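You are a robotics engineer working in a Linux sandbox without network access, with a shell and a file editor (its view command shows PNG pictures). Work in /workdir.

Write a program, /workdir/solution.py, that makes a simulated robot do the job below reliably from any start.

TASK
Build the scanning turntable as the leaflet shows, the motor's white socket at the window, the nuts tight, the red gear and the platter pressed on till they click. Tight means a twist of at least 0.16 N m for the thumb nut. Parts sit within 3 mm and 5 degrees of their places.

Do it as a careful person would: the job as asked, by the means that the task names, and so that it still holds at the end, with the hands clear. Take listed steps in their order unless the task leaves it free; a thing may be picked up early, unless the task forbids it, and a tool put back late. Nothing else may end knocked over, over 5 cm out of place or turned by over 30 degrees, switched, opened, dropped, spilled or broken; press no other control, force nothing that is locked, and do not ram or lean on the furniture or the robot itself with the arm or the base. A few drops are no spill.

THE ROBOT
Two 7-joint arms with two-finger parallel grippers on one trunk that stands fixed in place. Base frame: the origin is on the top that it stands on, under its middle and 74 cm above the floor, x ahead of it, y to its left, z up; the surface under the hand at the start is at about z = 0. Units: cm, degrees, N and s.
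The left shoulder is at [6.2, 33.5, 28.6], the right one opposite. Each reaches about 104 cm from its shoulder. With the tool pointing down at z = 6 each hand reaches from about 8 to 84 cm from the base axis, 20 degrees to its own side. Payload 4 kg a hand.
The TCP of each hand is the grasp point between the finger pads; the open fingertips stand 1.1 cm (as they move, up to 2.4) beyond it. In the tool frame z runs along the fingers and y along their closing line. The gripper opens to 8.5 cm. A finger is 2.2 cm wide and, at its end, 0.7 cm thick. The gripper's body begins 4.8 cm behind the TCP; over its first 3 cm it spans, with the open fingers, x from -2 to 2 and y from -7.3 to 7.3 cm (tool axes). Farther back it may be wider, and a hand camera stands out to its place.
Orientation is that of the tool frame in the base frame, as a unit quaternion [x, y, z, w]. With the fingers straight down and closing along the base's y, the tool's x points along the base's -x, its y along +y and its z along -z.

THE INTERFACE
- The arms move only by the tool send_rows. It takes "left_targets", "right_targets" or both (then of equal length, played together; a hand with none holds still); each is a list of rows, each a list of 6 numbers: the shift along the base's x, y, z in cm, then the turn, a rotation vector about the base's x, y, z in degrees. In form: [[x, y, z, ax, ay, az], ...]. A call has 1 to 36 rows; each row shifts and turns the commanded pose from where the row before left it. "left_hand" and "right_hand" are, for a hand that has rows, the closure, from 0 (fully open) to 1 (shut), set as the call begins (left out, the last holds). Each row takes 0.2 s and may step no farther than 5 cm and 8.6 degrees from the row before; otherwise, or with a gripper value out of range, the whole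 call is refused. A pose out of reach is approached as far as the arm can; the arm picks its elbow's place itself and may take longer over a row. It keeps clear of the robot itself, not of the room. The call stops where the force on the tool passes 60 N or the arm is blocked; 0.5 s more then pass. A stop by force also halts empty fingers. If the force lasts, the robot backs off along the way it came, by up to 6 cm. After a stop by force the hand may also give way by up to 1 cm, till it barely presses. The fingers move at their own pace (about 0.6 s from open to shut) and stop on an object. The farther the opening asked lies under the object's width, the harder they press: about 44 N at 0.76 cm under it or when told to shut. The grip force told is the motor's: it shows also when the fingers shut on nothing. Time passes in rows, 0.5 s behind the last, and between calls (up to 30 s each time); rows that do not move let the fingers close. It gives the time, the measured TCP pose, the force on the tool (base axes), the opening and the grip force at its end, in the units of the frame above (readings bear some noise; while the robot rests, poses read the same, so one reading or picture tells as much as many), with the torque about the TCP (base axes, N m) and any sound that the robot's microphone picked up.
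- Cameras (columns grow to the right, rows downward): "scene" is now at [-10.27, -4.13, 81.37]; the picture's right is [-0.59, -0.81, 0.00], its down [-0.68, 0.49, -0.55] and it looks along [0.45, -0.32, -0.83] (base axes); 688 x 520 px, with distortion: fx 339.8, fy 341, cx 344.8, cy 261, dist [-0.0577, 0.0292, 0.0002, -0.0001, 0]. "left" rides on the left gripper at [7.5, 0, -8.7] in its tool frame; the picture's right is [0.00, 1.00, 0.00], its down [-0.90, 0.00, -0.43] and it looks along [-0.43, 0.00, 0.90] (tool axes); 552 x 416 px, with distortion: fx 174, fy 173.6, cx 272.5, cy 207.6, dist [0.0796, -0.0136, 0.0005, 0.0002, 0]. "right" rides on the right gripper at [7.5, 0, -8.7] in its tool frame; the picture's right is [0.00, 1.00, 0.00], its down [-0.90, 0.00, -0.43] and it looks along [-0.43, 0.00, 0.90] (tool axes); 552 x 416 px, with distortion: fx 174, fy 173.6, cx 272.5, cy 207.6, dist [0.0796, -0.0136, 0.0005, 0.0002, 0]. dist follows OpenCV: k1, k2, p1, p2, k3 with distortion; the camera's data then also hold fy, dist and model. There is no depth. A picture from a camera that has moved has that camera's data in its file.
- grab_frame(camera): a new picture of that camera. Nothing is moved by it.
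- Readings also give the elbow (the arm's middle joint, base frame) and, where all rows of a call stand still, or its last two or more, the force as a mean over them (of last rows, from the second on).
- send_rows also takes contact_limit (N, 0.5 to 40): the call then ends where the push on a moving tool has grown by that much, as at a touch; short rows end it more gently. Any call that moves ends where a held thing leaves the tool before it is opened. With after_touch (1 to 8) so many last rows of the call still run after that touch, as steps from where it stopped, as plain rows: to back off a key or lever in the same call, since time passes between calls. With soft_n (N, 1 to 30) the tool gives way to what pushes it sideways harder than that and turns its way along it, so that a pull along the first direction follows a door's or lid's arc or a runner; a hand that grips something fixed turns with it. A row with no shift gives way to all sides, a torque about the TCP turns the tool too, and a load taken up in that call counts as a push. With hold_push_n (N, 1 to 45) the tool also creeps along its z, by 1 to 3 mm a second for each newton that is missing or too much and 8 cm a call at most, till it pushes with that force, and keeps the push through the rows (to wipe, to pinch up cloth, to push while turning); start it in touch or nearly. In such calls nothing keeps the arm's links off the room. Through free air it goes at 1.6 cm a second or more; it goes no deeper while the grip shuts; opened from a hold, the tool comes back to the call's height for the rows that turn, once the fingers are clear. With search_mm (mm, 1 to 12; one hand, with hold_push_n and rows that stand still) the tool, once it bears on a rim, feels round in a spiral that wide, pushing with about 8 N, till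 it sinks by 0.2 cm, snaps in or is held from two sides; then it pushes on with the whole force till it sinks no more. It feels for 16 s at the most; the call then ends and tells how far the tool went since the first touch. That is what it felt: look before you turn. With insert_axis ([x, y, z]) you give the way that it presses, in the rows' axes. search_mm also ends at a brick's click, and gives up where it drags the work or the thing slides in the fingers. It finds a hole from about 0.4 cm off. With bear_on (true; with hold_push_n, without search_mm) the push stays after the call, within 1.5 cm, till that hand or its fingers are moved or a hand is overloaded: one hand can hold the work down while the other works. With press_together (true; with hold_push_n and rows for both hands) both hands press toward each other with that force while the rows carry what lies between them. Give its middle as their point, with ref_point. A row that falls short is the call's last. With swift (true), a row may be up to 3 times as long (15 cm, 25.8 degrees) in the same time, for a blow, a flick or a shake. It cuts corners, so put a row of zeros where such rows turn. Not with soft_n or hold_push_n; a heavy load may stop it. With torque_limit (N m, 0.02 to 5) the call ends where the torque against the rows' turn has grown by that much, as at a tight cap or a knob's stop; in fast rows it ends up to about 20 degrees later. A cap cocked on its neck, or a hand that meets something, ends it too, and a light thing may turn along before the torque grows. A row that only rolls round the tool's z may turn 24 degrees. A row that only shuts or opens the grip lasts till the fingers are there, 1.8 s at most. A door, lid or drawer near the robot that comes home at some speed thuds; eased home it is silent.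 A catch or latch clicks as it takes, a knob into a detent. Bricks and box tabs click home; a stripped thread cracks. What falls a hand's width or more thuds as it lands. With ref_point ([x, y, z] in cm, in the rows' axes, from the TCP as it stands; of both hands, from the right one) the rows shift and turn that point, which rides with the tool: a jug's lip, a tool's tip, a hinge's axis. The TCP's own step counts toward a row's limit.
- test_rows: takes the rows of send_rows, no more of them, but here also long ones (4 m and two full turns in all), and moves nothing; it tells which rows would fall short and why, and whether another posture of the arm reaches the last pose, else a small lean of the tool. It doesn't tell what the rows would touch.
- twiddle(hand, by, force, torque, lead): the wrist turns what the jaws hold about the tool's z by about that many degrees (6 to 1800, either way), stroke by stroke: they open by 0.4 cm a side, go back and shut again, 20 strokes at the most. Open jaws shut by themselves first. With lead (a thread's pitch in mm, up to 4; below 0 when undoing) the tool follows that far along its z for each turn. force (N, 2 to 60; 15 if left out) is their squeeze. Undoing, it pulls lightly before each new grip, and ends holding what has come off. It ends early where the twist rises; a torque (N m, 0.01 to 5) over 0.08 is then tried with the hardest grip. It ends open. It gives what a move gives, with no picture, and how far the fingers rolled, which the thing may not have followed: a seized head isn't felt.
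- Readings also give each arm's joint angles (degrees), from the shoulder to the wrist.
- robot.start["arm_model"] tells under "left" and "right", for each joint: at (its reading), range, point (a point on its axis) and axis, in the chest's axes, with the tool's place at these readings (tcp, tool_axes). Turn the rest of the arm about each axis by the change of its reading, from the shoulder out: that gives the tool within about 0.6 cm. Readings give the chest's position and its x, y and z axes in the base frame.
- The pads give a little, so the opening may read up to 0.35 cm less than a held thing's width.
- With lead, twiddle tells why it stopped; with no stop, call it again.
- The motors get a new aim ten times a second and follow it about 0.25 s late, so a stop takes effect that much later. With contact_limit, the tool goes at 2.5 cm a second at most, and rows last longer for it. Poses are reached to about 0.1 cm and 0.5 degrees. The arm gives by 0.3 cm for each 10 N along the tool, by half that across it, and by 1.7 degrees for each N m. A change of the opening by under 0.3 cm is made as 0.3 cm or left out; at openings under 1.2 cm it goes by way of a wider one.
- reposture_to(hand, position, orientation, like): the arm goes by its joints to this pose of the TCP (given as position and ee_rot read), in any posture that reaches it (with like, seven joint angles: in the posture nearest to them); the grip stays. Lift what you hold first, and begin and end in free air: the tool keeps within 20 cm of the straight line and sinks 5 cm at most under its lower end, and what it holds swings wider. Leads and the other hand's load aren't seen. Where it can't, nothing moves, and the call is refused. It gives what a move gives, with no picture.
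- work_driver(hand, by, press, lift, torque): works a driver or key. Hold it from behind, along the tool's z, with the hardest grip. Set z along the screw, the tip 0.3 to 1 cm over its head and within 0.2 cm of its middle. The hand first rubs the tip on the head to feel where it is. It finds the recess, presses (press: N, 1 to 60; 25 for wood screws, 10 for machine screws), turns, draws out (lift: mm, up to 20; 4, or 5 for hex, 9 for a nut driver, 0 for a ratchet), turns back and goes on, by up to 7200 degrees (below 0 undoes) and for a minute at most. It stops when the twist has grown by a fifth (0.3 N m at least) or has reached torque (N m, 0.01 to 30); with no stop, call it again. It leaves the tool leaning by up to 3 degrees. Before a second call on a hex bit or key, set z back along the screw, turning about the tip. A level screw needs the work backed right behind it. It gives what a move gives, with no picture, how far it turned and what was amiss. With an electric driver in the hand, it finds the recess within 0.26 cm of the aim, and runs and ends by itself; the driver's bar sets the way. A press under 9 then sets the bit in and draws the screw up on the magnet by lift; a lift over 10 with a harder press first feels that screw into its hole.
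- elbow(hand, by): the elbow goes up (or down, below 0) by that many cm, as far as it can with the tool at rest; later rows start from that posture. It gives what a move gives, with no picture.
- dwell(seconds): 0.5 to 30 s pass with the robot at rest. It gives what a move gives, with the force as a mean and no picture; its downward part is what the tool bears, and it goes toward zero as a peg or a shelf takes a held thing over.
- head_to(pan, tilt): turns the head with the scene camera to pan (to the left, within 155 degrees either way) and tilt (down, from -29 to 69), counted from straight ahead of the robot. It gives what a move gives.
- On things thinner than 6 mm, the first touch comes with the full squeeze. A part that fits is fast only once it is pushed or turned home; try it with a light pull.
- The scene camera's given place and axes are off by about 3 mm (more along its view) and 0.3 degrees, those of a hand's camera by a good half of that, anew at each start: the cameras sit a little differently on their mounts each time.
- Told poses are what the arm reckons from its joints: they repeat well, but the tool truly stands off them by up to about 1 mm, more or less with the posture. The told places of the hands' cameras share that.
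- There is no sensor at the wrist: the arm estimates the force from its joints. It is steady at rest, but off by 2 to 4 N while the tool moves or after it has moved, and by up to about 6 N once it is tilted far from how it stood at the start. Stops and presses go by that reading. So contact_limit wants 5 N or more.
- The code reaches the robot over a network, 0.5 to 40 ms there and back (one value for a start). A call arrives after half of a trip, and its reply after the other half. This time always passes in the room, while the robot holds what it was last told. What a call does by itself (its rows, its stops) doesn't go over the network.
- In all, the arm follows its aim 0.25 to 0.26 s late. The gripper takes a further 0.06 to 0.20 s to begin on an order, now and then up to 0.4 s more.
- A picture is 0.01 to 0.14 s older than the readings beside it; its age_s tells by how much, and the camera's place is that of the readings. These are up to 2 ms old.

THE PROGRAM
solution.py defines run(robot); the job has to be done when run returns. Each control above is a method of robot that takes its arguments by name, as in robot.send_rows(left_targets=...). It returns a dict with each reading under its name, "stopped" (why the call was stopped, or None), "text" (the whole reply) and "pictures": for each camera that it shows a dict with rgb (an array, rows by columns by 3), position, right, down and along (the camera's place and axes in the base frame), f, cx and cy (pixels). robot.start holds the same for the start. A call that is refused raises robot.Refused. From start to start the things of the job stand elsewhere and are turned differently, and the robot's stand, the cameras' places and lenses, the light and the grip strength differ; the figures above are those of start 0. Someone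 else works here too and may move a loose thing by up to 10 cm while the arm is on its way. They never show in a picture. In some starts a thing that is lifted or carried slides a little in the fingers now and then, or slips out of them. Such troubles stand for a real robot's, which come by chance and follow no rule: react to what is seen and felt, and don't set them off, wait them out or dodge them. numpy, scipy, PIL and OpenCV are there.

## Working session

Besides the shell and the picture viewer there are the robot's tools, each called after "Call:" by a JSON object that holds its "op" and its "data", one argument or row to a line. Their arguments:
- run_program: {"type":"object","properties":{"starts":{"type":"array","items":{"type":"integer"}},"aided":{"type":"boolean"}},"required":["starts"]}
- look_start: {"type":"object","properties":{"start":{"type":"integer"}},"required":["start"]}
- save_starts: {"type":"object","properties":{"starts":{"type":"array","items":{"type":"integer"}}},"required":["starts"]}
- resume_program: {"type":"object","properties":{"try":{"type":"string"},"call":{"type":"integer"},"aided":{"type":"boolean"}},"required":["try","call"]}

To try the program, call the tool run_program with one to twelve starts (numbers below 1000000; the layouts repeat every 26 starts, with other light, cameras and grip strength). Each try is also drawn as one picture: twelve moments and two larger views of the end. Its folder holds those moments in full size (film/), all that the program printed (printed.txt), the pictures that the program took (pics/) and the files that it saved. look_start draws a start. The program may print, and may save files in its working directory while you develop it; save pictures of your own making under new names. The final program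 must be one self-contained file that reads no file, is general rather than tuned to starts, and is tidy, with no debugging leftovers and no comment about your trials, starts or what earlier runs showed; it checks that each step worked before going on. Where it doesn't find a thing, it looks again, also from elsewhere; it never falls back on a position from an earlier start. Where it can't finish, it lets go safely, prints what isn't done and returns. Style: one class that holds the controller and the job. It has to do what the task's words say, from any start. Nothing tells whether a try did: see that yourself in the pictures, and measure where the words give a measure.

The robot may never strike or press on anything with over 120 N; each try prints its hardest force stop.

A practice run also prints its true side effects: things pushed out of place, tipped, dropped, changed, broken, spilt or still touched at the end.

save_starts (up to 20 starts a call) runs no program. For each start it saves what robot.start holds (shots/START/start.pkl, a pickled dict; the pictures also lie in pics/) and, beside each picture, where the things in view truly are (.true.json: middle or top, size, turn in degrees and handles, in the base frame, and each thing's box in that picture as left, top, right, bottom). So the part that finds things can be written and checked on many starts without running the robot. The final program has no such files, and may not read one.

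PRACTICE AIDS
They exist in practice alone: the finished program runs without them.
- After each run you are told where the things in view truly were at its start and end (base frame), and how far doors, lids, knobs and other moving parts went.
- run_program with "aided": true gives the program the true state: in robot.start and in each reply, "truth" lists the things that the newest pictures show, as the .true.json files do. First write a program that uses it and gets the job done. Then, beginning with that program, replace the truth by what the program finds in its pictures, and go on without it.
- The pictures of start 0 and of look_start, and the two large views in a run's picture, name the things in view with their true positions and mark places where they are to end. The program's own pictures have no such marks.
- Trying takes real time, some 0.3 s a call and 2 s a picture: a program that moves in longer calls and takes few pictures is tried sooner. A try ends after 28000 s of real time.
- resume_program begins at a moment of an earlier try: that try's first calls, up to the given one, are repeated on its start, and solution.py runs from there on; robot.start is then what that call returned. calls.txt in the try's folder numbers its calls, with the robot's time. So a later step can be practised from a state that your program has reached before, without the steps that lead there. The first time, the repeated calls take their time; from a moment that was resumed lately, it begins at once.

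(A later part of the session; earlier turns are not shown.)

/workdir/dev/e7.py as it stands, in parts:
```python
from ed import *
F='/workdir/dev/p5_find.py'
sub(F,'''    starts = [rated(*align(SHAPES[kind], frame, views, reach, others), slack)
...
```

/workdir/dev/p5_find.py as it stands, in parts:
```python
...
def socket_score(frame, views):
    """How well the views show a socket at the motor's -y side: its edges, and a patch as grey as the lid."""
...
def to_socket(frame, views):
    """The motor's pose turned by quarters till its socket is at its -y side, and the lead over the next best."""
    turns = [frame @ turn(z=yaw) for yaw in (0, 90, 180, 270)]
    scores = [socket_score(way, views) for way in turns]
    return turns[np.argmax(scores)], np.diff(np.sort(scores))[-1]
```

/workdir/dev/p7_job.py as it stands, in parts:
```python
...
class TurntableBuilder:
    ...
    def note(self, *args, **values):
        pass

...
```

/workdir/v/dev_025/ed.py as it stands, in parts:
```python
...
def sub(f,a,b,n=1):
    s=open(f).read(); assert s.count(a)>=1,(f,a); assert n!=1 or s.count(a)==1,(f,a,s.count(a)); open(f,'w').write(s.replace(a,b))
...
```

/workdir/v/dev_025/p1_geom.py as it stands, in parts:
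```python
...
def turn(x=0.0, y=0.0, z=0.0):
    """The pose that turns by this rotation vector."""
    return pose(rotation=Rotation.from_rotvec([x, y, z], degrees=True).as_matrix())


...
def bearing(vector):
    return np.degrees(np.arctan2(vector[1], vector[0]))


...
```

```bash
cd /workdir/dev; cat p6_plan.py; sed -n 1,380p p7_job.py
```

```text
# ---------------------------------------------------------------- holding and seating parts

ANY_WAY = range(0, 180, 15)

# Each kind's width between the pads; the fingertips' height over its foot; the directions, in its own
# frame, that the pads' faces may run in; and how far from its axis they pinch, along and across these.
GRIPS = {
    "motor": (4.2, 2.7, (90,), (0.9, 0)),
    "sun": (1.6, 1.85, ANY_WAY, (0, 0)),
    "spacer": (1.4, 0.3, ANY_WAY, (0, 0)),
    "bearing": (2.2, 0.2, ANY_WAY, (0, 0)),
    "planet": (4.9, 0.25, range(0, 180, 20), (0, 0)),
    "ring": (1.4, 0.2, range(0, 360, 15), (0, 6.4)),
    "bridge": (4.2, 0.65, POST_ANGLES, (0.7, 0)),
    "nut": (2.4, 0.25, ANY_WAY, (0, 0)),
    "platter": (2.2, 3.1, ANY_WAY, (0, 0)),
}

# In the leaflet's order, as heights of a kind's foot over the base's: where it sits in the end, where
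# it may first meet something, below which it has surely entered, and where the hand lets go of it.
# Last, the step by which it may be turned on its seat.
SEATS = {kind: SimpleNamespace(home=home, meets=meets, entered=entered, release=release, step=step)
         for kind, (home, meets, entered, release, step) in {
    "motor": (1.2, 2.7, 2.15, 1.2, 360),
    "sun": (5.2, 7.4, 6.7, 5.3, 15),
    "spacer": (4.5, 8.8, 8.0, 5.4, 15),
    "bearing": (5.5, 8.8, 8.55, 5.5, 15),
    "planet": (5.5, 6.7, 5.85, 5.5, 20),
    "ring": (5.4, 6.7, 6.05, 5.9, 7.5),
    "bridge": (6.2, 8.8, 7.0, 6.2, 120),
    "nut": (7.6, 8.8, 8.55, 8.2, 15),
    "platter": (6.8, 7.9, 7.3, 6.9, 15),
}.items()}

SMALL = ("spacer", "bearing", "nut")
FASTENED = ("sun", "bearing", "nut", "platter")
THREAD_PITCH, THREAD_RUN = 0.125, 0.72
TIGHT = 0.28  # N m as the arm reads it, which leaves room for the reading's error
ATTEMPTS = 7
STROKES = np.arange(1, 25)  # the rows of a wiggle, and how it swells and dies down over them
SWELL = ramp(np.minimum(STROKES, 24 - STROKES), 0, 2)

# What stands round the board, in its frame: the leaflet on its stand, and the screen behind that.
FURNITURE = [*placed(shift(0, 15, -BOARD_TOP) @ turn(x=-29), [prism(oblong(25, 8), -9, 32, at=(0, 8, 0))]),
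             prism(oblong(90, 20), -2, 90, at=(0, 72, 0))]
ARM_FOOT = [prism(6.5, 0, 34)]
PEG = [prism(0.45, 0, 1.9)]


def holds(kind, lean, slide, sink=0.0):
    """Tool poses, in a part's frame, that grip it: with a lean, slid along the pads, and lower than usual."""
    width, tips, angles, pinch = GRIPS[kind]
    lift = shift(x=slide, z=tips - sink + PAD_HALF * abs(np.sin(np.radians(lean))))
    return np.array([turn(z=angle) @ shift(*pinch) @ turn(z=flip) @ lift @ pointing_down((0, 0, 0), 0, lean)
                     @ shift(z=-fingertip(width)) for angle in angles for flip in (0, 180)])


def awkward_holds(kind, best_lean):
    """The values for holds() at which the pads still lie well on a part, the best first."""
    ways, top = [], TEETH[kind][2] if kind == "ring" else HEIGHTS[kind]
    for lean, slide, sink in product(range(-60, 61, 6), (0, -0.35, 0.35, -0.7, 0.7), (0, -0.25, 0.1, 0.4, 0.7)):
        slope = np.tan(np.radians(max(abs(lean), 0.1)))
        from_corner = PAD_HALF * np.cos(np.radians(lean)) + slide * np.copysign(1, lean)
        bite = top - max(GRIPS[kind][1] - sink + max(from_corner * slope, -from_corner / slope), 0)
        if bite > 0.25:
            cost = abs(abs(lean) - best_lean) / 50 + 0.4 * abs(slide) + 1.5 * abs(sink) - min(bite, 0.7)
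            ways.append((cost, lean, slide, sink))
    return [way[1:] for way in sorted(ways)]


def clearance(tools, points, obstacles):
    """For each tool pose, how far these points, which ride with the tool, stay from the obstacles."""
    tools = np.asarray(tools)
    return distance(obstacles, points @ tools[:, :3, :3].transpose(0, 2, 1) + tools[:, None, :3, 3]).min(1)


def planet_phase(post, sun):
    """The turn, in the base's frame, at which a planet on a post meshes with a sun that is turned so."""
    return POST_ANGLES[post] + 170 + (POST_ANGLES[post] - sun) * 12 / 18


def ring_phase(planets):
    """The turn at which the ring meshes best with planets that are turned so."""
    angles = np.array(POST_ANGLES)
    return np.angle(np.exp(1j * np.radians(48 * angles - 180 - 18 * (angles - planets))).sum(), deg=True) / 48


# ---------------------------------------------------------------- the job

class TurntableBuilder:
    """Finds the kit's parts with a hand's camera and mounts them one by one.

    A step that goes wrong raises RuntimeError; mount() then looks afresh and tries it again.
    """

    def __init__(self, robot):
        self.robot, self.state = robot, robot.start
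        self.hand = "right"
        self.shoulders = {"left": np.array([6.0, 33.0, 28.6]), "right": np.array([6.0, -33.0, 28.6])}
        self.lens = None                  # the camera's told pose in the tool frame
        self.correction = np.eye(4)       # its true pose in the told one
        self.board = self.wood = self.base = None
        self.room = []                    # the solids of the furniture and of the robot's own feet
        self.fixtures = []                # those of the pegs, and of whatever else was met on the board
        self.loose = []                   # parts that lie about, posed in the robot's frame
        self.sought = []                  # those that the hand has gone for in vain since its last grip
        self.mounted = {}                 # parts by (kind, post), posed in the base's frame
        self.held = None                  # the part in the hand, posed in the tool frame
        self.seat = None                  # where the part was last taken to, in the base's frame
        self.clicked = False              # whether it has been heard to click home
        self.ceiling = BOARD_TOP + HEIGHTS["base"]  # the height of the highest thing on the board

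    # ------------------------------------------------------------ readings and moves

    def reading(self, name):
        return self.state[f"{self.hand}_{name}"]

    def tool(self):
        return pose(self.reading("position"), Rotation.from_quat(self.reading("ee_rot")).as_matrix())

    def call(self, control, **arguments):
        """Works one of the robot's controls. Notices a click, and the loss of the held part."""
        reply = getattr(self.robot, control)(**arguments)
        self.state = {**self.state, **reply}
        self.clicked |= any(sound in str(reply.get("heard")) for sound in ("snap", "click"))
        if self.held and (self.reading("finger_gap") < GRIPS[self.held.kind][0] - 1.1
                          or "left the tool" in str(reply.get("stopped"))):
            kind, self.held = self.held.kind, None
            raise RuntimeError(f"the {kind} slipped out of the fingers")
        return reply

    def send(self, rows, gap=None, **options):
        if gap is not None:
            options[f"{self.hand}_hand"] = float(1 - gap / FULL_GAP)
        for first in range(0, len(rows), 36):
            options[f"{self.hand}_targets"] = np.array(rows[first:first + 36]).tolist()
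            if self.call("send_rows", **options)["stopped"]:
                break

    def follow(self, poses, gap=None, **options):
        poses = [self.tool(), *poses]
        self.send([difference(before, after) for before, after in zip(poses, poses[1:])], gap, **options)

    def stay(self, count, gap=None, **options):
        self.send(np.zeros((count, 6)), gap, **options)

    def set_gap(self, gap):
        self.stay(1, gap)
        self.stay(1)

    def slide(self, target, gap=None, **options):
        self.follow(line(self.tool(), target), gap, **options)

    def settle(self, target):
        """Works off what is left of the way to a pose."""
        for _ in range(3):
            error = difference(self.tool(), target)
            if abs(error[:3]).max() > 0.025 or abs(error[3:]).max() > 0.25:
                self.slide(target)

    def carried_points(self):
        """Points on the hand, open or shut, and on what it holds, in the tool frame."""
        held = [transform(self.held.frame, RIM_POINTS[self.held.kind])] if self.held else []
        return np.vstack([hand_points(0.0), hand_points(FULL_GAP), *held])

    def raised(self, tool, extra=0.0):
        """The tool pose lifted, if need be, till the hand and its load pass over everything on the board."""
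        lowest = transform(tool, self.carried_points())[:, 2].min()
        return shift(z=max(0, self.ceiling + 1.2 + extra - lowest)) @ tool

    def rise(self):
        if self.raised(self.tool())[2, 3] > self.tool()[2, 3] + 0.3:
            self.slide(self.raised(self.tool()))

    def travel(self, target, gap):
        """Goes above the kit and round the furniture, and comes straight down to a pose. Tells if it got there."""
        start, shoulder = self.tool(), self.shoulders[self.hand]
        for extra in range(0, 31, 5):
            lifted, over = self.raised(start, extra), self.raised(target, extra)
            way = sweep(shoulder, lifted, over)
            if clearance(way, self.carried_points(), self.room).min() > 0:
                break
        else:
            raise RuntimeError("there is no free way")
        self.follow((line(start, lifted) + [lifted] if extra else []) + way, gap)
        if self.is_at(over) and over[2, 3] > target[2, 3] + 0.1:
            self.slide(target)
        return self.is_at(target)

    def is_at(self, target):
        error = difference(self.tool(), target)
        return abs(error[:3]).max() < 1 and abs(error[3:]).max() < 4

    def swing(self):
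        """How far the elbow has swung aside."""
        return abs(self.reading("joint angles")[2])

    def go(self, target, gap=None):
        """Takes the tool to a pose; changes the arm's posture where that is in the way."""
        self.rise()
        if self.swing() > 50:
            self.call("elbow", hand=self.hand, by=20)
        if self.swing() > 100 or not self.travel(target, gap):
            self.reposture()
            if not self.travel(target, gap):
                raise RuntimeError("the arm falls short of its aim")

    def reposture(self, around=None):
        """Brings the arm, by its joints, to an easy posture high above the table."""
        if around is None:
            around = bearing(self.board[:3, 3] - self.shoulders[self.hand]) - 20
        target = at_height(pointing_down(self.shoulders[self.hand] + polar(40, around), around), 41)
        self.slide(at_height(self.tool(), 41))
        self.call("reposture_to", hand=self.hand, position=target[:3, 3].tolist(), like=[around, 15, 0, 80, 0, 85, 0],
                  orientation=Rotation.from_matrix(target[:3, :3]).as_quat().tolist())

    def park(self):
        """Takes the hand as far from the board as it can without nearing the screen."""
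        places = {around: transform(inverse(self.board), self.shoulders[self.hand] + polar(40, around))
                  for around in range(-35, 36, 10)}
        self.reposture(max((around for around in places if places[around][1] < 36),
                           key=lambda around: np.hypot(*places[around][:2])))

    # ------------------------------------------------------------ choosing poses

    def assembly(self):
        return SHAPES["base"] + solids(self.mounted.values())

    def obstacles(self, near, without=None):
        """The solids of the kit round a pose."""
        parts = [part for part in self.loose if part is not without and apart(part.frame, near) < 40]
        return solids(parts) + self.fixtures + placed(self.base, self.assembly())

    def feasible(self, tools):
        """Whether the arm reaches these tool poses with its forearm clear of the furniture."""
        tools = np.asarray(tools)
        elbow, wrist = arm_joints(self.shoulders[self.hand], tools)
        forearm = wrist + np.linspace(0, 1, 6)[:, None, None] * (elbow - wrist)
        return arm_reaches(self.shoulders[self.hand], tools) & (distance(self.room, forearm).min(0) > 6.5)

    def rank(self, tools, gaps, obstacles, costs=0.0):
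        """The indices of the tool poses that are in reach and clear at these openings, the best first."""
        tools = np.asarray(tools)
        lifted = np.array([at_height(tool, max(tool[2, 3], 14.5)) for tool in tools])
        usable = np.flatnonzero(self.feasible(tools) & self.feasible(lifted) & (abs(tools[:, 2, 1]) < 0.13))
        if not len(usable):
            return []
        points = np.vstack([hand_points(gap) for gap in gaps])
        floor = placed(self.board, SHAPES["board"] + [prism(200, -9, -BOARD_TOP)])
        room = clearance(tools[usable], points, obstacles + self.room)
        free = (room > 0.15) & (clearance(tools[usable], points, floor) > 0.1)
        headings = np.array([heading_of(tool) for tool in tools[usable]])
        outward = bearing((tools[usable, :3, 3] - self.shoulders[self.hand]).T)
        cost = (np.broadcast_to(costs, len(tools))[usable] + 2 * np.maximum(0.9 - room, 0)
                + 0.003 * abs(wrap(headings - outward)) + 0.002 * abs(wrap(headings - heading_of(self.tool()))))
        return usable[free][np.argsort(cost[free])].tolist()

    def viewpoint(self, target, offset, height=0.0):
        """A tool pose from which the camera, about this level offset away, sees the target."""
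        shoulder, wanted = self.shoulders[self.hand], np.asarray(target) + offset
        outward = unit((wanted - shoulder) * (1, 1, 0))
        tools, costs = [], []
        for lean in (0, 12, -12, -24, -36):
            level = max(height, self.raised(pointing_down((0, 0, 0), 0, lean))[2, 3])
            for roll in range(-120, 121, 15):
                heading = bearing(outward) + roll
                attitude = pointing_down((0, 0, level), heading, lean)
                for back in (0, 2, -2, 4, -4, 7, -7, 10, -10, 14, -14, 20):
                    tools.append(shift(*(wanted - back * outward - (attitude @ self.lens)[:3, 3])[:2]) @ attitude)
                    costs.append(abs(back) + 0.15 * abs(lean) + 0.01 * abs(roll)
                                 + 0.02 * abs(wrap(heading - heading_of(self.tool()))))
        cameras = np.array(tools) @ self.lens
        x, y, z = (unit(target - cameras[:, :3, 3])[:, None] @ cameras[:, :3, :3])[:, 0].T
        costs = costs + 30 * (ramp(abs(x / z), 0.9, 1.4) + ramp(y / z, -0.8, -1.2) + ramp(y / z, 0.1, 0.5)) + 99 * (z < 0)
        for index in np.argsort(np.where(self.feasible(tools), costs, np.inf))[:200]:
            if clearance([tools[index]], self.carried_points(), self.room)[0] > 1:
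                return tools[index]
        raise RuntimeError("there is no place to look from")

    # ------------------------------------------------------------ looking

    def snapshot(self):
        time.sleep(0.25)  # a picture is older than its readings, so the arm has to be at rest before
        picture = self.call("grab_frame", camera=self.hand)["pictures"][self.hand]
        return picture, self.tool(), self.reading("finger_gap")

    def look(self):
        return make_view(*self.snapshot(), self.correction)

    def look_round(self, target, angles, radius=10.0):
        """Views of a point from these directions."""
        views = []
        for angle in angles:
            self.go(self.viewpoint(target, polar(radius, angle)), None if self.held else FULL_GAP)
            views.append(self.look())
        return views

    def find_bench(self):
        """Finds the board with the head's camera, and so where the furniture stands."""
        self.board = find_board(make_view(self.state["pictures"]["scene"]))
        for pan in (None, 0, -35, 35):
            if self.board is None:
                if pan is None:
                    for self.hand in HANDS:
                        self.slide(at_height(self.tool(), 41))
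                else:
                    self.call("head_to", pan=pan, tilt=55)
                self.board = find_board(make_view(self.call("grab_frame", camera="scene")["pictures"]["scene"]))
        if self.board is None:
            raise RuntimeError("the board is not to be seen")
        self.room = placed(self.board, FURNITURE) + [
            solid for shoulder in self.shoulders.values() for solid in placed(shift(*shoulder[:2]), ARM_FOOT)]

    def get_ready(self):
        """Parks the left hand and brings the right one over the board."""
        self.lens = inverse(self.tool()) @ make_view(self.state["pictures"][self.hand]).pose
        self.find_bench()
        self.hand = "left"
        self.park()
        self.hand = "right"
        self.reposture()

    def calibrate(self, shots):
        """Finds the base in a survey's snapshots, and from views all round it how the camera sits."""
        overviews = [make_view(*shot) for shot in shots]
        self.board = fit_board(self.board, overviews)
        self.wood = wood_colour(overviews, self.board)
        places = blobs("base", overviews, self.wood, self.board, BOARD_HALF)
        if not places:
            raise RuntimeError("the base is not to be seen")
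        centre = places[0][1]
        outward, views = bearing(centre - self.shoulders[self.hand]), []
        for roll, height in ((-115, 16), (0, 14), (115, 16)):
            self.go(pointing_down((*centre[:2], height), outward + roll), FULL_GAP)
            views.append(make_view(*self.snapshot()))
        self.go(self.viewpoint(centre, 0, 15))
        views.append(make_view(*self.snapshot()))
        base, score, correction = fit_camera(shift(*centre[:2], BOARD_TOP), views, best_views(overviews, centre, 4))
        if score < 0.38:
            raise RuntimeError("the base is not where it was seen")
        self.base, self.correction = shift(*base[:2, 3], BOARD_TOP) @ turn(z=bearing(base[:3, 0])), correction

    def survey(self, wide=False):
        """Looks over the whole board and its surroundings, and finds the base and the parts not yet mounted."""
        xs, ys = ((-36, -22, -7, 7, 22, 36), (-20, -6, 8)) if wide else ((-28, -14, 0, 14, 28), (-13, 3))
        places = [transform(self.board, (x, y, 0)) for row, y in enumerate(ys) for x in xs[::(-1) ** row]]
        shots = []
        for place in places:
            self.go(self.viewpoint(place, 0, 18), FULL_GAP)
            shots.append(self.snapshot())
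        if self.base is None:
            self.calibrate(shots)
        views = [make_view(*shot, self.correction) for shot in shots]
        self.track_base(best_views(views, self.base[:3, 3], 4))
        views = [without_base(view, self.base) for view in views]
        known = [SimpleNamespace(kind="base", frame=self.base)]
        for kind, count in COUNTS.items():
            count -= sum(part.kind == kind for part in self.mounted.values())
            vain = [part.frame for part in self.sought if part.kind == kind]
            if count:
                found = find_parts(kind, count + len(vain) // 2, views, self.wood, self.board, self.board @ shift(y=-1),
                                   BOARD_HALF + (14 + 6 * wide, 6.5), known)
                known += sorted(found, key=lambda part: sum(apart(part.frame, place) < 2 for place in vain) // 2)[:count]
        self.loose = known[1:]
        if not self.fixtures:
            self.fixtures = [solid for part in self.loose if part.kind in PEG_HEIGHTS and part.frame[2, 3] > BOARD_TOP + 0.2
                             for solid in placed(shift(*part.frame[:2, 3], BOARD_TOP), PEG)]

    def track_base(self, views, cover=()):
        """Brings the base's pose up to date. Where it isn't at its place, looks round for it and tells so."""
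        cover = [*cover, *solids([self.in_hand()] if self.held else [])]
        frame = align(self.assembly(), self.base, views, 0.9, cover)[1]
        frame, score, _ = refine(self.assembly(), frame, views, (0.5, 0.5, 0, 0, 0, 3), cover)
        self.note("base", score=score, moved=difference(self.base, frame)[[0, 1, 5]])
        there = score > 0.3
        if not there:
            views = self.look_round(self.base[:3, 3] + 5 * UP, heading_of(self.tool()) + np.array([0, 120, 240]), 6)
            frame, score = find_base(self.assembly(), self.base, views, 12)
            self.note("base anew", score=score, moved=difference(self.base, frame)[[0, 1, 5]])
            if score < 0.3:
                raise RuntimeError("the base is not to be seen")
        self.base = frame
        return there

    def follow_base(self, views, seated=None):
        """The same in the midst of a step, with a part of this kind on the seat. The platter hides the base."""
        cover = placed(self.base @ self.seat, SHAPES[seated]) if seated else []
        if seated != "platter" and not self.track_base(views, cover):
            raise RuntimeError("the base has been moved")

    def track_gears(self, views, cover):
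        """Brings the turns of the mounted gears up to date."""
        for part in self.mounted.values():
            if part.kind in TEETH:
                others = placed(self.base, solids(other for other in self.mounted.values() if other is not part))
                frame, clear = to_tooth(part.kind, self.base @ part.frame, views, others + cover)
                self.note("teeth", kind=part.kind, clear=clear, turn=difference(self.base @ part.frame, frame)[5])
                if clear > 0.8:
                    part.frame = inverse(self.base) @ frame

    def in_hand(self):
        """The held part, posed in the robot's frame."""
        return SimpleNamespace(kind=self.held.kind, frame=self.tool() @ self.held.frame)

    def track_held(self, view):
        """Brings the held part's pose up to date. A large part also shows if it has slid along the fingers."""
        kind, before, slid = self.held.kind, self.in_hand().frame, 0.0
        pinch = self.tool() @ shift(z=fingertip(GRIPS[kind][0]) - 0.5)
        shape = placed(inverse(pinch) @ before, SHAPES[kind])
        turns = (0.3 * (kind == "ring"), 0.5, 0.5 * (kind in ("ring", "bridge")))
        if kind not in SMALL:
            fits = [refine(shape, pinch @ shift(z=z), [view], (0.02, 0.05, 0.05, *turns), widths=(1.5, 1))
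                    for z in np.arange(-0.75, 1.06, 0.15)]
            slid = (inverse(pinch) @ max(fits, key=lambda fit: fit[1])[0])[2, 3]
        start = align(shape, pinch @ shift(z=0 if -0.35 < slid < 0.2 else slid), [view], 0.2)[1]
        moved, score, _ = refine(shape, start, [view], (0.1, 0.1, 0, *turns))
        self.note("held", kind=kind, score=score / LOOKS[kind][2], slid=slid, moved=difference(np.eye(4), inverse(pinch) @ moved))
        if score > 0.4 * LOOKS[kind][2]:
            self.held.frame = inverse(self.tool()) @ moved @ inverse(pinch) @ before

    def inspect(self, part):
        """Looks at a loose part from all sides and brings its pose up to date."""
        centre = centre_of(part.kind, part.frame)
        if part.kind == "motor":
            views = self.look_round(centre, bearing(part.frame[:3, 0]) + np.arange(4) * 90, 11)
        else:
            outward = bearing(centre - self.shoulders[self.hand])
            views = self.look_round(centre, outward + np.array([-120, 0, 120]), 10 - RADII[part.kind] / 2)
        views = [without_base(view, self.base) for view in views]
        known = [SimpleNamespace(kind="base", frame=self.base)] + [other for other in self.loose if other is not part]
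        found = find_parts(part.kind, 1, views, self.wood, self.board, shift(*centre), np.array([2.5, 2.5]), known)
        if not found:
            raise RuntimeError(f"the {part.kind} is no longer where it was seen")
        part.frame = found[0].frame
        self.note("inspect", kind=part.kind, score=found[0].score, colour=found[0].colour, frame=part.frame)
        if part.kind in TEETH:
            part.frame = to_tooth(part.kind, part.frame, views)[0]
        if part.kind == "motor" and tilt_of(part.frame) < 45:
            part.frame, lead = to_socket(part.frame, views)
            self.note("socket", lead=lead, yaw=bearing(part.frame[:3, 0]))

    # ------------------------------------------------------------ handling

    def seats(self, kind, post):
        """The poses, in the base's frame, in which a part may sit at its place."""
        def yaw(*key):
            return bearing(self.mounted[key].frame[:3, 0])

        phase = 0
        if kind == "planet":
            phase = planet_phase(post, yaw("sun", None))
        if kind == "ring":
            phase = ring_phase(np.array([yaw("planet", index) for index in range(3)]))
        place = shift(*(POSTS[post] if post is not None else (0, 0, 0))) @ shift(z=SEATS[kind].home)
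        return np.array([place @ turn(z=phase + angle) for angle in np.arange(0, 360, SEATS[kind].step)])

    def best_seat(self, kind, post, hold):
        """The seat that suits a part held so, or None: on a post with the camera over the base, else between the posts."""
        seats, width = self.seats(kind, post), GRIPS[kind][0]
        tools = shift(z=SEATS[kind].release - SEATS[kind].home) @ seats @ hold
        if post is None:
            costs = -np.linalg.norm((tools[:, None, :3, 3] - POSTS)[..., :2], axis=-1).min(1)
        else:
            costs = 0.3 * (unit(tools[:, :2, 3]) * tools[:, :2, 0]).sum(1)
        order = self.rank(self.base @ tools, (width, width + 0.9), self.obstacles(self.base), costs)
```

```bash
cd /workdir/dev; sed -n 381,800p p7_job.py; cat build.py
```

```text
        return seats[order[0]] if order else None

    def grip_for_seat(self, part, frame, post):
        """A hold by which the part, if it lies at this pose, can go straight to its seat; or None."""
        width, obstacles = GRIPS[part.kind][0], self.obstacles(frame, part)
        leans = (0, -6, 6, -12, 12, -18, 18) if tilt_of(frame) < 45 else ()
        for lean, sink in product(leans, (0.5, 0) if part.kind in PEG_HEIGHTS else (0,)):
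            options = holds(part.kind, lean, -0.02 * lean, sink)
            for index in self.rank(frame @ options, (width, width + 1.4), obstacles)[:8]:
                if self.best_seat(part.kind, post, options[index]) is not None:
                    return options[index]
        return None

    def free_spots(self, part, attitude, hold):
        """Poses on free parts of the board at which a part held so can be let go in this attitude."""
        kind, width, obstacles = part.kind, GRIPS[part.kind][0], self.obstacles(self.board, part)
        lowest = transform(lying(kind, UP, attitude, 0) @ hold, hand_points(width))[:, 2].min()
        places = grid(self.board, *BOARD_HALF - min(RADII[kind], 3) - 1.5, 1.5).reshape(-1, 3)
        room = distance(obstacles, places + np.array([0.3, 1.2, 2.0, 3.0])[:, None, None] * UP).min(0) - RADII[kind]
        cost = (0.1 * np.linalg.norm(places - part.frame[:3, 3], axis=1) + 3 * np.maximum(4 - room, 0)
                + 0.3 * abs(np.linalg.norm(places - self.shoulders[self.hand], axis=1) - 55))
        cost[(room < 0.5) | (lowest < -0.6)] = np.inf
        for _ in range(14):
            if np.isfinite(cost.min()):
                place = places[cost.argmin()]
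                cost[np.linalg.norm(places - place, axis=1) < 4] = np.inf
                goals = np.array([lying(kind, place, turn(z=yaw) @ attitude, BOARD_TOP + max(0.15 - lowest, 0))
                                  for yaw in range(0, 360, 15)])
                yield from goals[self.rank(goals @ hold, (width, width + 0.9), obstacles)[:1 if RADII[kind] > 5 else 8]]

    def lay_anew(self, part, post):
        """Takes a part as it lies and lays it upright within easy reach; one upside down goes on its side first."""
        kind, width = part.kind, GRIPS[part.kind][0]
        flipped, obstacles = tilt_of(part.frame) > 120, self.obstacles(part.frame, part)
        up = shift(z=HEIGHTS[kind]) @ turn(x=180) if flipped else np.eye(4)
        ways = awkward_holds(kind, 45 * (tilt_of(part.frame) > 60))

        def can_go_on(goal):
            if not flipped:
                inward = unit((self.shoulders[self.hand] - goal[:3, 3]) * (1, 1, 0))
                return all(self.grip_for_seat(part, shift(*miss * inward) @ goal, post) is not None for miss in (0.5, 0))
            tools = goal @ np.concatenate([holds(kind, *way) for way in ways[:4]])
            return bool(self.rank(tools, (width, width + 1.4), self.obstacles(goal, part)))

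        for way in ways:
            options = up @ holds(kind, *way)
            for hold in options[self.rank(part.frame @ options, (width, width + 1.4), obstacles)[:2]]:
                attitudes = [turn(*angle * hold[:3, 1]) for angle in ((90, -90) if flipped else (0,))]
                attitude = min(attitudes, key=lambda turned: (turned @ hold)[2, 2])
                for goal in filter(can_go_on, self.free_spots(part, attitude, hold)):
                    self.note("relay", way=way, pick=part.frame @ hold, put=goal @ hold)
                    self.take(part, hold)
                    return self.lay_down(goal)
        raise RuntimeError(f"the {kind} lies where the hand can't take it")

    def take(self, part, hold):
        """Grips a part and lifts it."""
        kind, width, tool = part.kind, GRIPS[part.kind][0], part.frame @ hold
        self.go(shift(z=span(part)[1] + 1.5 - transform(tool, hand_points(width))[:, 2].min()) @ tool, width + 1.4)
        views, others = [self.look()], self.obstacles(part.frame, part)
        score, frame = align(SHAPES[kind], part.frame, views, 0.6, others)
        outlined = score > 0.4 * LOOKS[kind][2] and apart(frame, part.frame) < 0.45
        self.note("last look", kind=kind, score=score, moved=difference(part.frame, frame)[:2], match=overlap(kind, part.frame, views, self.wood, others)[1])
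        if not outlined and (kind not in SMALL or overlap(kind, part.frame, views, self.wood, others)[1] < 0.55):
            raise RuntimeError(f"the {kind} is no longer where it was seen")
        self.slide(shift(z=0.3) @ tool, contact_limit=9)
        if self.tool()[2, 3] > tool[2, 3] + 0.6:
            raise RuntimeError(f"the fingers met something on their way down to the {kind}")
        self.settle(tool)
        frame = inverse(self.tool()) @ part.frame
        self.set_gap(0.0)
        self.note("grip", kind=kind, gap=self.reading("finger_gap"), off=frame[:3, 3] - inverse(hold)[:3, 3])
        if abs(self.reading("finger_gap") - width) > 0.3:
            self.set_gap(width + 1.4)
            raise RuntimeError(f"the fingers did not close properly on the {kind}")
        self.loose = [other for other in self.loose if other is not part]
        frame = shift(*(frame - inverse(hold))[:3, 3] * (1, 0, 1)) @ inverse(hold)
        self.held = SimpleNamespace(kind=kind, frame=frame, hold=hold)
        self.clicked, self.sought = False, []

    def let_go(self):
        """Opens the fingers a little; gives the part, posed in the robot's frame."""
        part, self.held = self.in_hand(), None
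        self.ceiling = max(BOARD_TOP + HEIGHTS["base"], span(part)[1])
        self.set_gap(GRIPS[part.kind][0] + 0.9)
        return part

    def lay_down(self, goal):
        """Sets the held part down at a pose on the board."""
        tool = goal @ inverse(self.held.frame)
        self.go(shift(z=5) @ tool)
        self.slide(shift(z=-0.05) @ tool, contact_limit=6)
        if self.tool()[2, 3] > tool[2, 3] + 1.3:
            self.fixtures += placed(goal, SHAPES[self.held.kind])
            raise RuntimeError(f"something is in the way of laying the {self.held.kind} down")
        self.loose.append(self.let_go())
        self.rise()
        return self.loose[-1]

    def put_away(self):
        """Lays the held part upright on a free spot."""
        for goal in self.free_spots(self.in_hand(), np.eye(4), inverse(self.held.frame)):
            return self.lay_down(goal)
        raise RuntimeError(f"there is no room to lay the {self.held.kind} down")

    def fetch(self, kind, post):
        """Takes the nearest part of a kind so that it can go to its seat."""
        if self.base is None:
            self.survey()
        parts = [part for part in self.loose if part.kind == kind]
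        if not parts:
            raise RuntimeError(f"no {kind} is to be seen")
        part = min(parts, key=lambda part: apart(part.frame, self.base) + tilt_of(part.frame))
        self.sought.append(part)
        for _ in range(4):
            self.inspect(part)
            hold = self.grip_for_seat(part, part.frame, post)
            if hold is not None:
                return self.take(part, hold)
            part = self.lay_anew(part, post)
        raise RuntimeError(f"the {kind} won't lie so that it can be mounted")

    # ------------------------------------------------------------ mounting

    def tool_at(self, height, offset=np.eye(4)):
        """The tool pose that has the held part over its seat, its foot at this height over the base's."""
        return self.base @ at_height(self.seat, height) @ offset @ inverse(self.held.frame)

    def foot_height(self):
        return self.in_hand().frame[2, 3] - self.base[2, 3]

    def aim(self, post, at_part, at_gears):
        """Looks at the base and, if asked, at the held part and the gears. Brings the seat up to date."""
        view = self.look()
        if at_part:
            self.track_held(view)
        self.follow_base([view])
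        if at_gears:
            self.track_gears([view], solids([self.in_hand()]))
        self.seat = max(self.seats(self.held.kind, post), key=lambda seat: seat[:3, 0] @ self.seat[:3, 0])

    def gauge(self):
        """Sets the held part on its post's tip, beside its hole, and so learns how deep it sits in the fingers."""
        kind, aside = self.held.kind, shift(*0.5 * self.tool()[:3, 1])
        self.settle(aside @ self.tool_at(9.9))
        self.follow(line(self.tool(), aside @ self.tool_at(7.7), 0.2), contact_limit=7)
        slid, touched = self.foot_height() - SEATS[kind].meets, self.state["stopped"]
        self.note("gauge", kind=kind, slid=slid, touched=bool(touched), force=self.reading("contact_force"))
        self.slide(shift(z=1.1) @ self.tool())
        if not touched or slid > 0.9:
            raise RuntimeError(f"the {kind} did not meet its post as it should")
        self.held.frame = shift(z=slid / -self.tool()[2, 2]) @ self.held.frame
        self.settle(self.tool_at(9.9))

    def hover(self, post):
        """Brings the held part over its seat, by sight."""
        kind = self.held.kind
        self.seat = self.best_seat(kind, post, self.held.hold)
        if self.seat is None:
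            raise RuntimeError(f"the {kind} can't be brought to its seat as it is held")
        tool = self.raised(self.tool_at(12.0))
        back = unit(tool[:3, 0] * (1, 1, 0)) * (3 if kind == "platter" else 0)
        self.go(shift(*(self.base[:3, 3] - (tool @ self.lens)[:3, 3] - back)[:2]) @ tool)
        self.aim(post, kind not in SMALL, kind in ("planet", "ring"))
        self.go(self.tool_at(9.9))
        if kind in ("bearing", "nut"):
            self.gauge()
        if kind != "platter":
            self.aim(post, kind != "spacer", kind == "planet")
        self.settle(self.tool_at(9.6))

    def rock(self, height, radius, angle, **options):
        """Rocks the held part about its axis and circles with it, round its seat."""
        circles, yaws = polar(radius * SWELL, 60 * STROKES), angle * SWELL * np.sin(STROKES * np.pi / 4)
        self.follow([self.tool_at(height, shift(*circle) @ turn(z=yaw)) for circle, yaw in zip(circles, yaws)], **options)
        self.note("rocked", foot=self.foot_height(), force=self.reading("contact_force"))

    def rock_in(self):
        """Bears on the ring and rocks it, ever wider, till its teeth have found the planets' all round."""
        levels = SEATS["ring"]
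        for radius, angle, force in ((0.1, 2, 6), (0.14, 4, 8), (0.22, 4, 10), (0.22, 5, 10), (0.28, 5, 12)):
            if levels.entered < self.foot_height() < levels.meets + 0.5:
                self.rock(self.foot_height(), radius, angle, hold_push_n=force)
        if self.foot_height() < levels.entered:
            self.rock(levels.release - 0.1, 0.1, 3)

    def sink(self):
        """Lowers the held part towards its seat till it meets something. A planet comes in sideways past the sun."""
        kind, levels = self.held.kind, SEATS[self.held.kind]
        outward = shift(*unit(self.seat[:3, 3] @ self.seat[:3, :3] * (1, 1, 0)) * 0.2 * (kind == "planet"))
        self.slide(self.tool_at(levels.meets + 0.35, outward), contact_limit=8)
        if self.state["stopped"]:
            return
        self.settle(self.tool_at(levels.meets + 0.3, outward))
        if kind == "planet":
            self.slide(self.tool_at(6.4, outward), contact_limit=6)
            if self.foot_height() < 6.55:
                self.settle(self.tool_at(6.35))
        self.slide(self.tool_at(levels.release - 0.1), contact_limit=7)

    def lower(self):
        """Puts the held part on its seat, feeling for the way in where it meets something, and lets go."""
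        kind, levels = self.held.kind, SEATS[self.held.kind]
        self.sink()
        self.note("lowered", kind=kind, foot=self.foot_height(), off=difference(self.base @ self.seat, self.in_hand().frame)[:2], force=self.reading("contact_force"))
        if kind == "ring":
            self.rock_in()
        elif self.foot_height() > levels.entered:
            self.stay(5, hold_push_n=10, search_mm=3, insert_axis=[0, 0, -1])
            self.note("searched", foot=self.foot_height(), off=difference(self.base @ self.seat, self.in_hand().frame)[:2], text=self.state["stopped"])
            if kind in FASTENED and "bears again" in str(self.state["stopped"]):
                self.let_go()
                raise RuntimeError(f"the {kind} had to feel its way, and wants a look before it is fastened")
        if self.foot_height() > levels.entered:
            raise RuntimeError(f"the {kind} did not go onto its seat")
        if kind in ("bearing", "motor") and self.foot_height() > levels.home + 0.1:
            self.slide(shift(z=levels.home - self.foot_height()) @ self.tool(), contact_limit=22)
            self.note("pushed", foot=self.foot_height(), force=self.reading("contact_force"))
        return self.let_go()

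    def rub(self, angle):
        """Sets a fingertip on the ring's teeth, in this direction from the base's axis, and rubs in circles."""
        wall = self.base @ turn(z=angle) @ shift(x=7.05, z=SEATS["ring"].home + 1.2)
        tools, leans = zip(*((wall @ pointing_down((0, 0, 0), heading, lean) @ shift(z=-fingertip(1.4)), abs(lean))
                             for heading in (90, -90) for lean in (0, -12, 12)))
        for index in self.rank(shift(z=0.8) @ tools, (1.4,), self.obstacles(self.base), leans)[:1]:
            self.go(self.raised(tools[index]), 1.4)
            self.slide(tools[index], contact_limit=7)
            self.note("ease", angle=angle, high=self.tool()[2, 3] - tools[index][2, 3])
            self.follow([shift(*circle) @ self.tool() for circle in polar(0.3 * SWELL, 45 * STROKES)], hold_push_n=10)
            self.note("eased", high=self.tool()[2, 3] - tools[index][2, 3])

    def ease_in(self, ring):
        """Rubs the ring down wherever it is seen to hang on a planet's teeth. Gives it as it is seen in the end."""
        for _ in range(3):
            if ring and self.is_centred(ring) and self.excess(ring) > 0.14:
                self.rub(POST_ANGLES[np.argmin(POSTS @ (inverse(self.base) @ ring.frame)[:3, 2])])
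                ring = self.on_seat("ring")
        return ring

    def touch(self, kind, gap):
        """Sets the fingertips on a mounted part. Gives the tool's height at which the part is home."""
        top = shift(z=HEIGHTS[kind] + fingertip(gap)) @ self.seat
        tools = np.array([top @ pointing_down((0, 0, 0), heading) for heading in range(0, 360, 15)])
        order = self.rank(shift(z=0.2) @ self.base @ tools, (gap,), self.obstacles(self.base))
        if not order:
            raise RuntimeError(f"the fingers can't get at the {kind}")
        self.go(self.raised(self.base @ tools[order[0]], 0.3), gap)
        self.follow_base([self.look()], kind)
        tool = self.base @ tools[order[0]]
        self.settle(self.raised(tool, 0.3))
        self.slide(shift(z=-0.4) @ tool, contact_limit=8)
        self.note("touch", kind=kind, high=self.tool()[2, 3] - tool[2, 3], force=self.reading("contact_force"))
        if self.tool()[2, 3] < tool[2, 3] - 0.3:
            raise RuntimeError(f"the {kind} is not on its seat")
        return tool[2, 3]

    def press(self, kind):
        """Presses a part home, harder if need be: a bearing astride its post, the others till they click."""
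        home = self.touch(kind, 1.2 if kind == "bearing" else 0.0)
        for force in (25, 33, 39, 45, 45, None):
            if force:
                self.stay(10, hold_push_n=force)
            else:
                self.send([(0, 0, -0.15, 0, 0, 0)] * 11)
            high = self.tool()[2, 3] - home
            self.note("press", high=high, clicked=self.clicked, force=self.reading("contact_force"))
            if high < 0.15 if kind == "bearing" else self.clicked:
                return self.slide(shift(z=2.0) @ self.tool())
        raise RuntimeError(f"the {kind} won't be pressed home")

    def tighten(self):
        """Grips the nut hard, bears down on it, and turns it slowly. Tells whether the twist rose as on a tight one."""
        self.set_gap(0.0)
        rest, twist = self.reading("moment")[2], 0.0
        for _ in range(7):
            self.send([(0, 0, 0, 0, 0, -0.75)] * 4, hold_push_n=15)
            twist = self.reading("moment")[2] - rest
            self.note("tighten", twist=twist, rest=rest, z=self.tool()[2, 3], gap=self.reading("finger_gap"))
            if twist > TIGHT:
                break
        self.set_gap(GRIPS["nut"][0] + 0.9)
        return twist > TIGHT

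    def screw_on(self, nut):
        """Runs the nut that stands on its post down, and tightens it."""
        width, tips = GRIPS["nut"][:2]
        seat = (self.base @ self.seat)[:3, 3]
        home = pointing_down(seat + (tips + 0.15 + fingertip(width)) * UP, heading_of(self.tool()))
        run = np.clip(nut.frame[2, 3] - seat[2], 0, THREAD_RUN)  # how far it has yet to go
        if apart(self.tool(), home) > 0.6:
            self.go(shift(z=run) @ home, width + 0.9)
        for _ in range(6):
            self.settle(pointing_down(home[:3, 3] + max(run, 0) * UP, heading_of(self.tool())))
            reply = self.call("twiddle", hand=self.hand, by=900, force=15, torque=0.2, lead=10 * THREAD_PITCH)
            run -= THREAD_PITCH * abs(reply["fingers rolled"]) / 360
            self.note("twiddle", run=run, off=(self.tool() - home)[:3, 3], stopped=reply["stopped"], rolled=reply["fingers rolled"])
            if reply["stopped"] and run < 0.3 and self.tighten():
                return
            self.call("elbow", hand=self.hand, by=20)
        raise RuntimeError("the nut won't come tight")

    def on_seat(self, kind):
        """The part that is seen on or near the seat, or None."""
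        levels, centre = SEATS[kind], centre_of(kind, self.base @ self.seat)
        angles = bearing(self.base[:3, 3] - centre + 0.01) + np.array([-70, 70])
        views = self.look_round(centre, angles, 4 + RADII[kind])
        self.follow_base(views, kind)
        seat, others, fits = self.base @ self.seat, placed(self.base, self.assembly()), []
        for lift in np.arange(0, max(levels.meets - levels.home, 1) + 0.3, 0.5):
            for reach in (0.05, 1.5) if RADII[kind] > 2 else (0.05,):
                frame = align(SHAPES[kind], shift(z=lift) @ seat, views, reach, others)[1]
                for _ in range(1 + (reach > 1)):
                    frame, score, _ = refine(SHAPES[kind], frame, views, (0.2, 0.2, 0.3, 4, 4, 2 * (kind in REPEATS)), others)
                fits.append((score / LOOKS[kind][2] - 0.05 * reach, frame))
        score, frame = max(fits, key=lambda fit: fit[0])
        coloured = overlap(kind, frame, views, self.wood, others)[0]
        self.note("on seat", kind=kind, score=score, colour=coloured, off=difference(seat, frame))
        if kind in TEETH:
            frame = to_tooth(kind, frame, views, others)[0]
        if kind == "planet":
            self.track_gears(views, placed(frame, SHAPES[kind]))
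        return SimpleNamespace(kind=kind, frame=frame) if score * coloured > 0.44 else None

    def is_centred(self, part):
        return apart(part.frame, self.base @ self.seat) < (0.6 if part.kind == "platter" else 0.3)

    def excess(self, part):
        """How far a part's top stands over its place."""
        return span(part)[1] - (self.base @ self.seat)[2, 3] - HEIGHTS[part.kind]

    def is_home(self, part):
        return self.is_centred(part) and abs(self.excess(part)) < 0.42

    def recover(self, kind, post, attempt):
        """Takes stock after a trouble. Gives the part if it is on its seat and only has to be fastened."""
        self.rise()
        if self.held:
            if attempt % 2 == 0:
                self.put_away()
                self.seat = None
            return None
        part = self.on_seat(kind) if self.seat is not None else None
        if part is None:
            self.seat = None
            self.survey(wide=attempt > 2)
        elif self.is_home(part) or kind in FASTENED and self.is_centred(part):
            return part
        else:
            hold = self.grip_for_seat(part, part.frame, post)
            self.take(part, hold) if hold is not None else self.lay_anew(part, post)
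        return None

    def mount(self, kind, post):
        """Mounts one part and checks it; takes stock and tries again where a step goes wrong."""
        self.seat = None
        for attempt in range(ATTEMPTS):
            try:
                part = self.recover(kind, post, attempt) if attempt else None
                if part is None:
                    if not self.held:
                        self.fetch(kind, post)
                    self.hover(post)
                    part = self.lower()
                if kind == "nut":
                    self.screw_on(part)
                elif kind in FASTENED:
                    self.press(kind)
                part = self.on_seat(kind)
                if kind == "ring":
                    part = self.ease_in(part)
                if part is None or not self.is_home(part):
                    raise RuntimeError(f"the {kind} is not seen at its place")
                yaw = bearing((inverse(self.base) @ part.frame)[:3, 0]) - bearing(self.seat[:3, 0])
                self.mounted[kind, post] = SimpleNamespace(kind=kind, frame=self.seat @ turn(z=yaw))
                return
            except (RuntimeError, self.robot.Refused) as trouble:
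                print(f"{kind}: {trouble}")
                self.note("TROUBLE", what=str(trouble))
        raise RuntimeError(f"the {kind} could not be mounted")

    def withdraw(self):
        """Lays down what is still held, at the last wherever it is, and takes the hand away."""
        for attempt in range(4):
            try:
                self.rise()
                if self.held and attempt < 3:
                    self.put_away()
                elif self.held:
                    self.slide(at_height(self.tool(), 2), contact_limit=6)
                    self.let_go()
                return self.reposture() if self.board is not None else None
            except (RuntimeError, self.robot.Refused) as trouble:
                print(f"While withdrawing: {trouble}")

    def note(self, *args, **values):
        pass

    def run(self):
        steps = [(kind, post) for kind in SEATS for post in (range(3) if COUNTS[kind] == 3 else [None])]
        try:
            self.get_ready()
            for kind, post in steps:
                self.mount(kind, post)
            print("The turntable is built.")
        except (RuntimeError, self.robot.Refused) as trouble:
            print(f"Stopped: {trouble}. Not mounted: {', '.join(step[0] for step in steps if step not in self.mounted)}.")
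        self.withdraw()


def run(robot):
    TurntableBuilder(robot).run()
# writes the self-contained program: the parts, without the development notes
import re,sys,glob
s=''.join(open(f).read() for f in sorted(glob.glob('/workdir/dev/p[0-9]_*.py')))
s=s.replace('''    def note(self, *args, **values):
        pass

''','')
s=re.sub(r'^ *self\.note\(.*\n','',s,flags=re.M)
assert 'note(' not in s; compile(s,'solution.py','exec')
open(sys.argv[1] if len(sys.argv)>1 else '/workdir/solution.py','w').write(s); print(len(s.split('\n')),'lines')
```

```bash
cd /workdir/dev; cat > e8.py <<'EOF'
from ed import *
sub('p5_find.py','''    """The motor's pose turned by quarters till its socket is at its -y side, and the lead over the next best."""
    turns = [frame @ turn(z=yaw) for yaw in (0, 90, 180, 270)]
    scores = [socket_score(way, views) for way in turns]
    return turns[np.argmax(scores)], np.diff(np.sort(scores))[-1]
''','''    """The motor's pose turned by quarters till its socket is at its -y side."""
    return max((frame @ turn(z=yaw) for yaw in (0, 90, 180, 270)), key=lambda way: socket_score(way, views))
''')
sub('p7_job.py','''            part.frame, lead = to_socket(part.frame, views)
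            self.note("socket", lead=lead, yaw=bearing(part.frame[:3, 0]))
''','''            part.frame = to_socket(part.frame, views)
            self.note("socket", yaw=bearing(part.frame[:3, 0]))
''')
EOF
cat ed.py | head -20; cat t19.py; cat t18.py | head -40; cat /tmp/t19.out; grep -n to_socket *.py | grep -v "^p[57]"; python -c "import pyflakes" ; diff <(cat /workdir/v/dev_025/p[0-9]_*.py) <(cat p[0-9]_*.py)
```

```text
import re
def sub(f,a,b,n=1):
    s=open(f).read(); assert s.count(a)>=1,(f,a); assert n!=1 or s.count(a)==1,(f,a,s.count(a)); open(f,'w').write(s.replace(a,b))
def meth(name,new,f='/workdir/dev/p7_job.py'):
    """replace a whole method (or top-level function)"""
    s=open(f).read(); m=re.search(r'^( *)def %s\(.*?(?=\n\n+(?: {0,4}(?:def |# -|@|class )|[A-Z#])|\Z)'%name,s,re.S|re.M); assert m,name
    open(f,'w').write(s[:m.start()]+new.strip('\n')+s[m.end():])
J='/workdir/dev/p7_job.py'
from t18 import *
import sys
for a in sys.argv[1:]:
    run,s=map(int,a.split(':')); A=shots(run,s); e=A[14]; j=job(e); it=iter(A[:10]); j.go=lambda *a:None; j.viewpoint=lambda *a:None
    j.snapshot=lambda:(lambda x:(dict(x['pic'],rgb=cv2.imdecode(x['pic']['rgb'],1)),x['tool'],x['gap']))(next(it))
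    import lib; C=[]; loc=lib.locate
    def spy(*a): p=loc(*a); C.append(p); return p
    lib.locate=spy; t0=time.time(); j.survey(); lib.locate=loc; dt=time.time()-t0
    T=[t for x in A[:10] for t in x['truth'] or []]; out=[]
    for p in C:
        real=any(p is q for q in j.loose); ts=[t for t in T if KIND[t['name']]==p.kind]
        t=min(ts,key=lambda t:np.linalg.norm(t['centre']-centre_of(p.kind,p.frame))) if ts else None; d=np.linalg.norm(t['centre']-centre_of(p.kind,p.frame)) if t else 9
        odd=d<3 and (d>.3+.9*(p.kind=='bridge')+.3*(p.kind=='motor') or abs(t['tilt']-tilt_of(p.frame))>5)
        tot=p.score+p.colour+p.match
        if (real and (tot<2.4 or odd)) or (not real and tot>1.85): out.append(f"{'' if real else 'x'}{p.kind[:4]} {p.score:.2f}/{p.colour:.2f}/{p.match:.2f} t{tilt_of(p.frame):.0f} {transform(inverse(j.board),p.frame[:3,3]).round()[:2]}"+(f" ODD d{d:.1f} t{t['tilt']}" if odd else ''))
    print(a,len(j.loose),f'{dt:.0f}s',' | '.join(out),flush=True)
# on_seat offline on recorded views + ring re-lay planning from recorded states
from data import *
import devrun,time
def job(e):
    r=SimpleNamespace(start={'right_position':e['tool'][:3,3],'right_ee_rot':Rotation.from_matrix(e['tool'][:3,:3]).as_quat(),'time':0})
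    j=TurntableBuilder(r); 
    for k in ('board','wood','base','correction','loose','mounted','held','seat','lens','room'): setattr(j,k,e[k])
    j.fixtures=e.get('pegs') or e.get('fixtures') or []
    return j
if __name__=='__main__':
  for s in (52,54,55,64,71,72):
    A=shots(17,s); out=[]
    for i,e in enumerate(A[:-1]):
        if e['who'][-3:]==['on_seat','look_round','look'] and A[i+1]['who']==e['who'] and A[i-1]['who']!=e['who']:
            j=job(e); j.held=None
            kind=next(k for k in SEATS for p in (range(3) if COUNTS[k]==3 else [None]) if (k,p) not in j.mounted)
            j.look_round=lambda *a:[sv(e),sv(A[i+1])]; N={}; j.note=lambda t,**k:N.setdefault(t,k)
            t0=time.time()
            try: p=j.on_seat(kind); ok=p is not None and j.is_home(p)
            except RuntimeError as x: ok=str(x)
            o=N.get('on seat',{'score':0,'off':np.zeros(6)})
            if ok is not True or kind in('ring','platter','bridge') or N['base']['score']<.42 or o['score']<.75: print(s,i,kind,ok,'base',round(N['base']['score'],2),N['base']['moved'].round(2),'part',round(o['score'],2),o['off'].round(2),round(time.time()-t0,1))
25:156 17 22s 
e8.py:9:sub('p7_job.py','''            part.frame, lead = to_socket(part.frame, views)
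e8.py:11:''','''            part.frame = to_socket(part.frame, views)
496c496
<     "motor": (((-0.15, -0.02), (-0.4, -0.1), (-0.55, 9)), (0.0, 2.3, 3.8), 0.5),
---
>     "motor": (((-0.16, -0.01), (-0.5, -0.1), (-9, 9)), (0.0, 2.3, 3.8), 0.5),
504a505
> LABEL = [prism(oblong(6.2, 1.5), 0, 3, at=(26.5, 12.9, 0))]  # on the board, as pale as the parts on the pegs
590a592
>         body = shift(z=1.2 * (kind == "motor"))  # the shaft is too thin to show in a patch of colour
593c595
<                 yield lying(kind, place, turn(z=yaw) @ turn(x=90), floor), (0.3, 0.02, 0.3, 2, 8, 0)
---
>                 yield lying(kind, place, turn(z=yaw) @ turn(x=90), floor) @ body, (0.3, 0.02, 0.3, 2, 8, 0)
636,638c638,642
<     starts = [rated(*align(SHAPES[kind], frame, views, reach, others), slack)
<               for frame, slack in resting_poses(kind, place, board)]
<     return max(map(refined, sorted(starts, key=lambda start: -start.merit)[:6]), key=lambda fit: fit.merit)
---
>     starts = sorted((rated(*align(SHAPES[kind], frame, views, reach, others), slack)
>                      for frame, slack in resting_poses(kind, place, board)), key=lambda start: -start.merit)
>     chosen = [start for index, start in enumerate(starts)  # the best of all, and the best two of each way of lying
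>               if index < 6 or sum(better.slack == start.slack for better in starts[:index]) < 2]
>     return max(map(refined, chosen), key=lambda fit: fit.merit)
644a649,658
> def without_base(view, base):
>     """A copy of a view in which the base's body, and so whatever lies behind it, counts as hidden."""
>     pixels = project(view, transform(base, [polar(RADII["base"], np.arange(0, 360, 10), z) for z in (0, 5.9)]))
>     pixels = pixels[(abs(pixels - view.centre) < 2 * view.centre).all(-1)]
>     clear = view.clear.copy()
>     if len(pixels) > 2:
>         cv2.fillConvexPoly(clear, cv2.convexHull(np.int32(pixels.round())), 0)
>     return SimpleNamespace(**{**vars(view), "clear": clear})
> 
> 
651,652c665,668
<     found = []
<     for colour, place in blobs(kind, views, wood, area, half)[:count + 6]:
---
>     found, label = [], placed(board, LABEL if kind in PEG_HEIGHTS else [])
>     places = [(colour, place) for colour, place in blobs(kind, views, wood, area, half)
>               if not label or distance(label, place) > 0]
>     for colour, place in places[:count + 6]:
660c676
<         if part.score > 0.4 and part.score + colour + part.match > 1.7:
---
>         if part.score > 0.4 and part.match > 0.25 and part.score + colour + part.match > 1.7:
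1097a1114
>         views = [without_base(view, self.base) for view in views]
1170a1188
>         views = [without_base(view, self.base) for view in views]
1179c1197
<         if part.kind == "motor":
---
>         if part.kind == "motor" and tilt_of(part.frame) < 45:
1266,1268c1284,1288
<         score, frame = align(SHAPES[kind], part.frame, [self.look()], 0.6, self.obstacles(part.frame, part))
<         self.note("last look", kind=kind, score=score, moved=difference(part.frame, frame)[:2])
<         if score < 0.4 * LOOKS[kind][2] or apart(frame, part.frame) > 0.45:
---
>         views, others = [self.look()], self.obstacles(part.frame, part)
>         score, frame = align(SHAPES[kind], part.frame, views, 0.6, others)
>         outlined = score > 0.4 * LOOKS[kind][2] and apart(frame, part.frame) < 0.45
>         self.note("last look", kind=kind, score=score, moved=difference(part.frame, frame)[:2], match=overlap(kind, part.frame, views, self.wood, others)[1])
>         if not outlined and (kind not in SMALL or overlap(kind, part.frame, views, self.wood, others)[1] < 0.55):Traceback (most recent call last):
  File "<string>", line 1, in <module>
    import pyflakes
ModuleNotFoundError: No module named 'pyflakes'
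```

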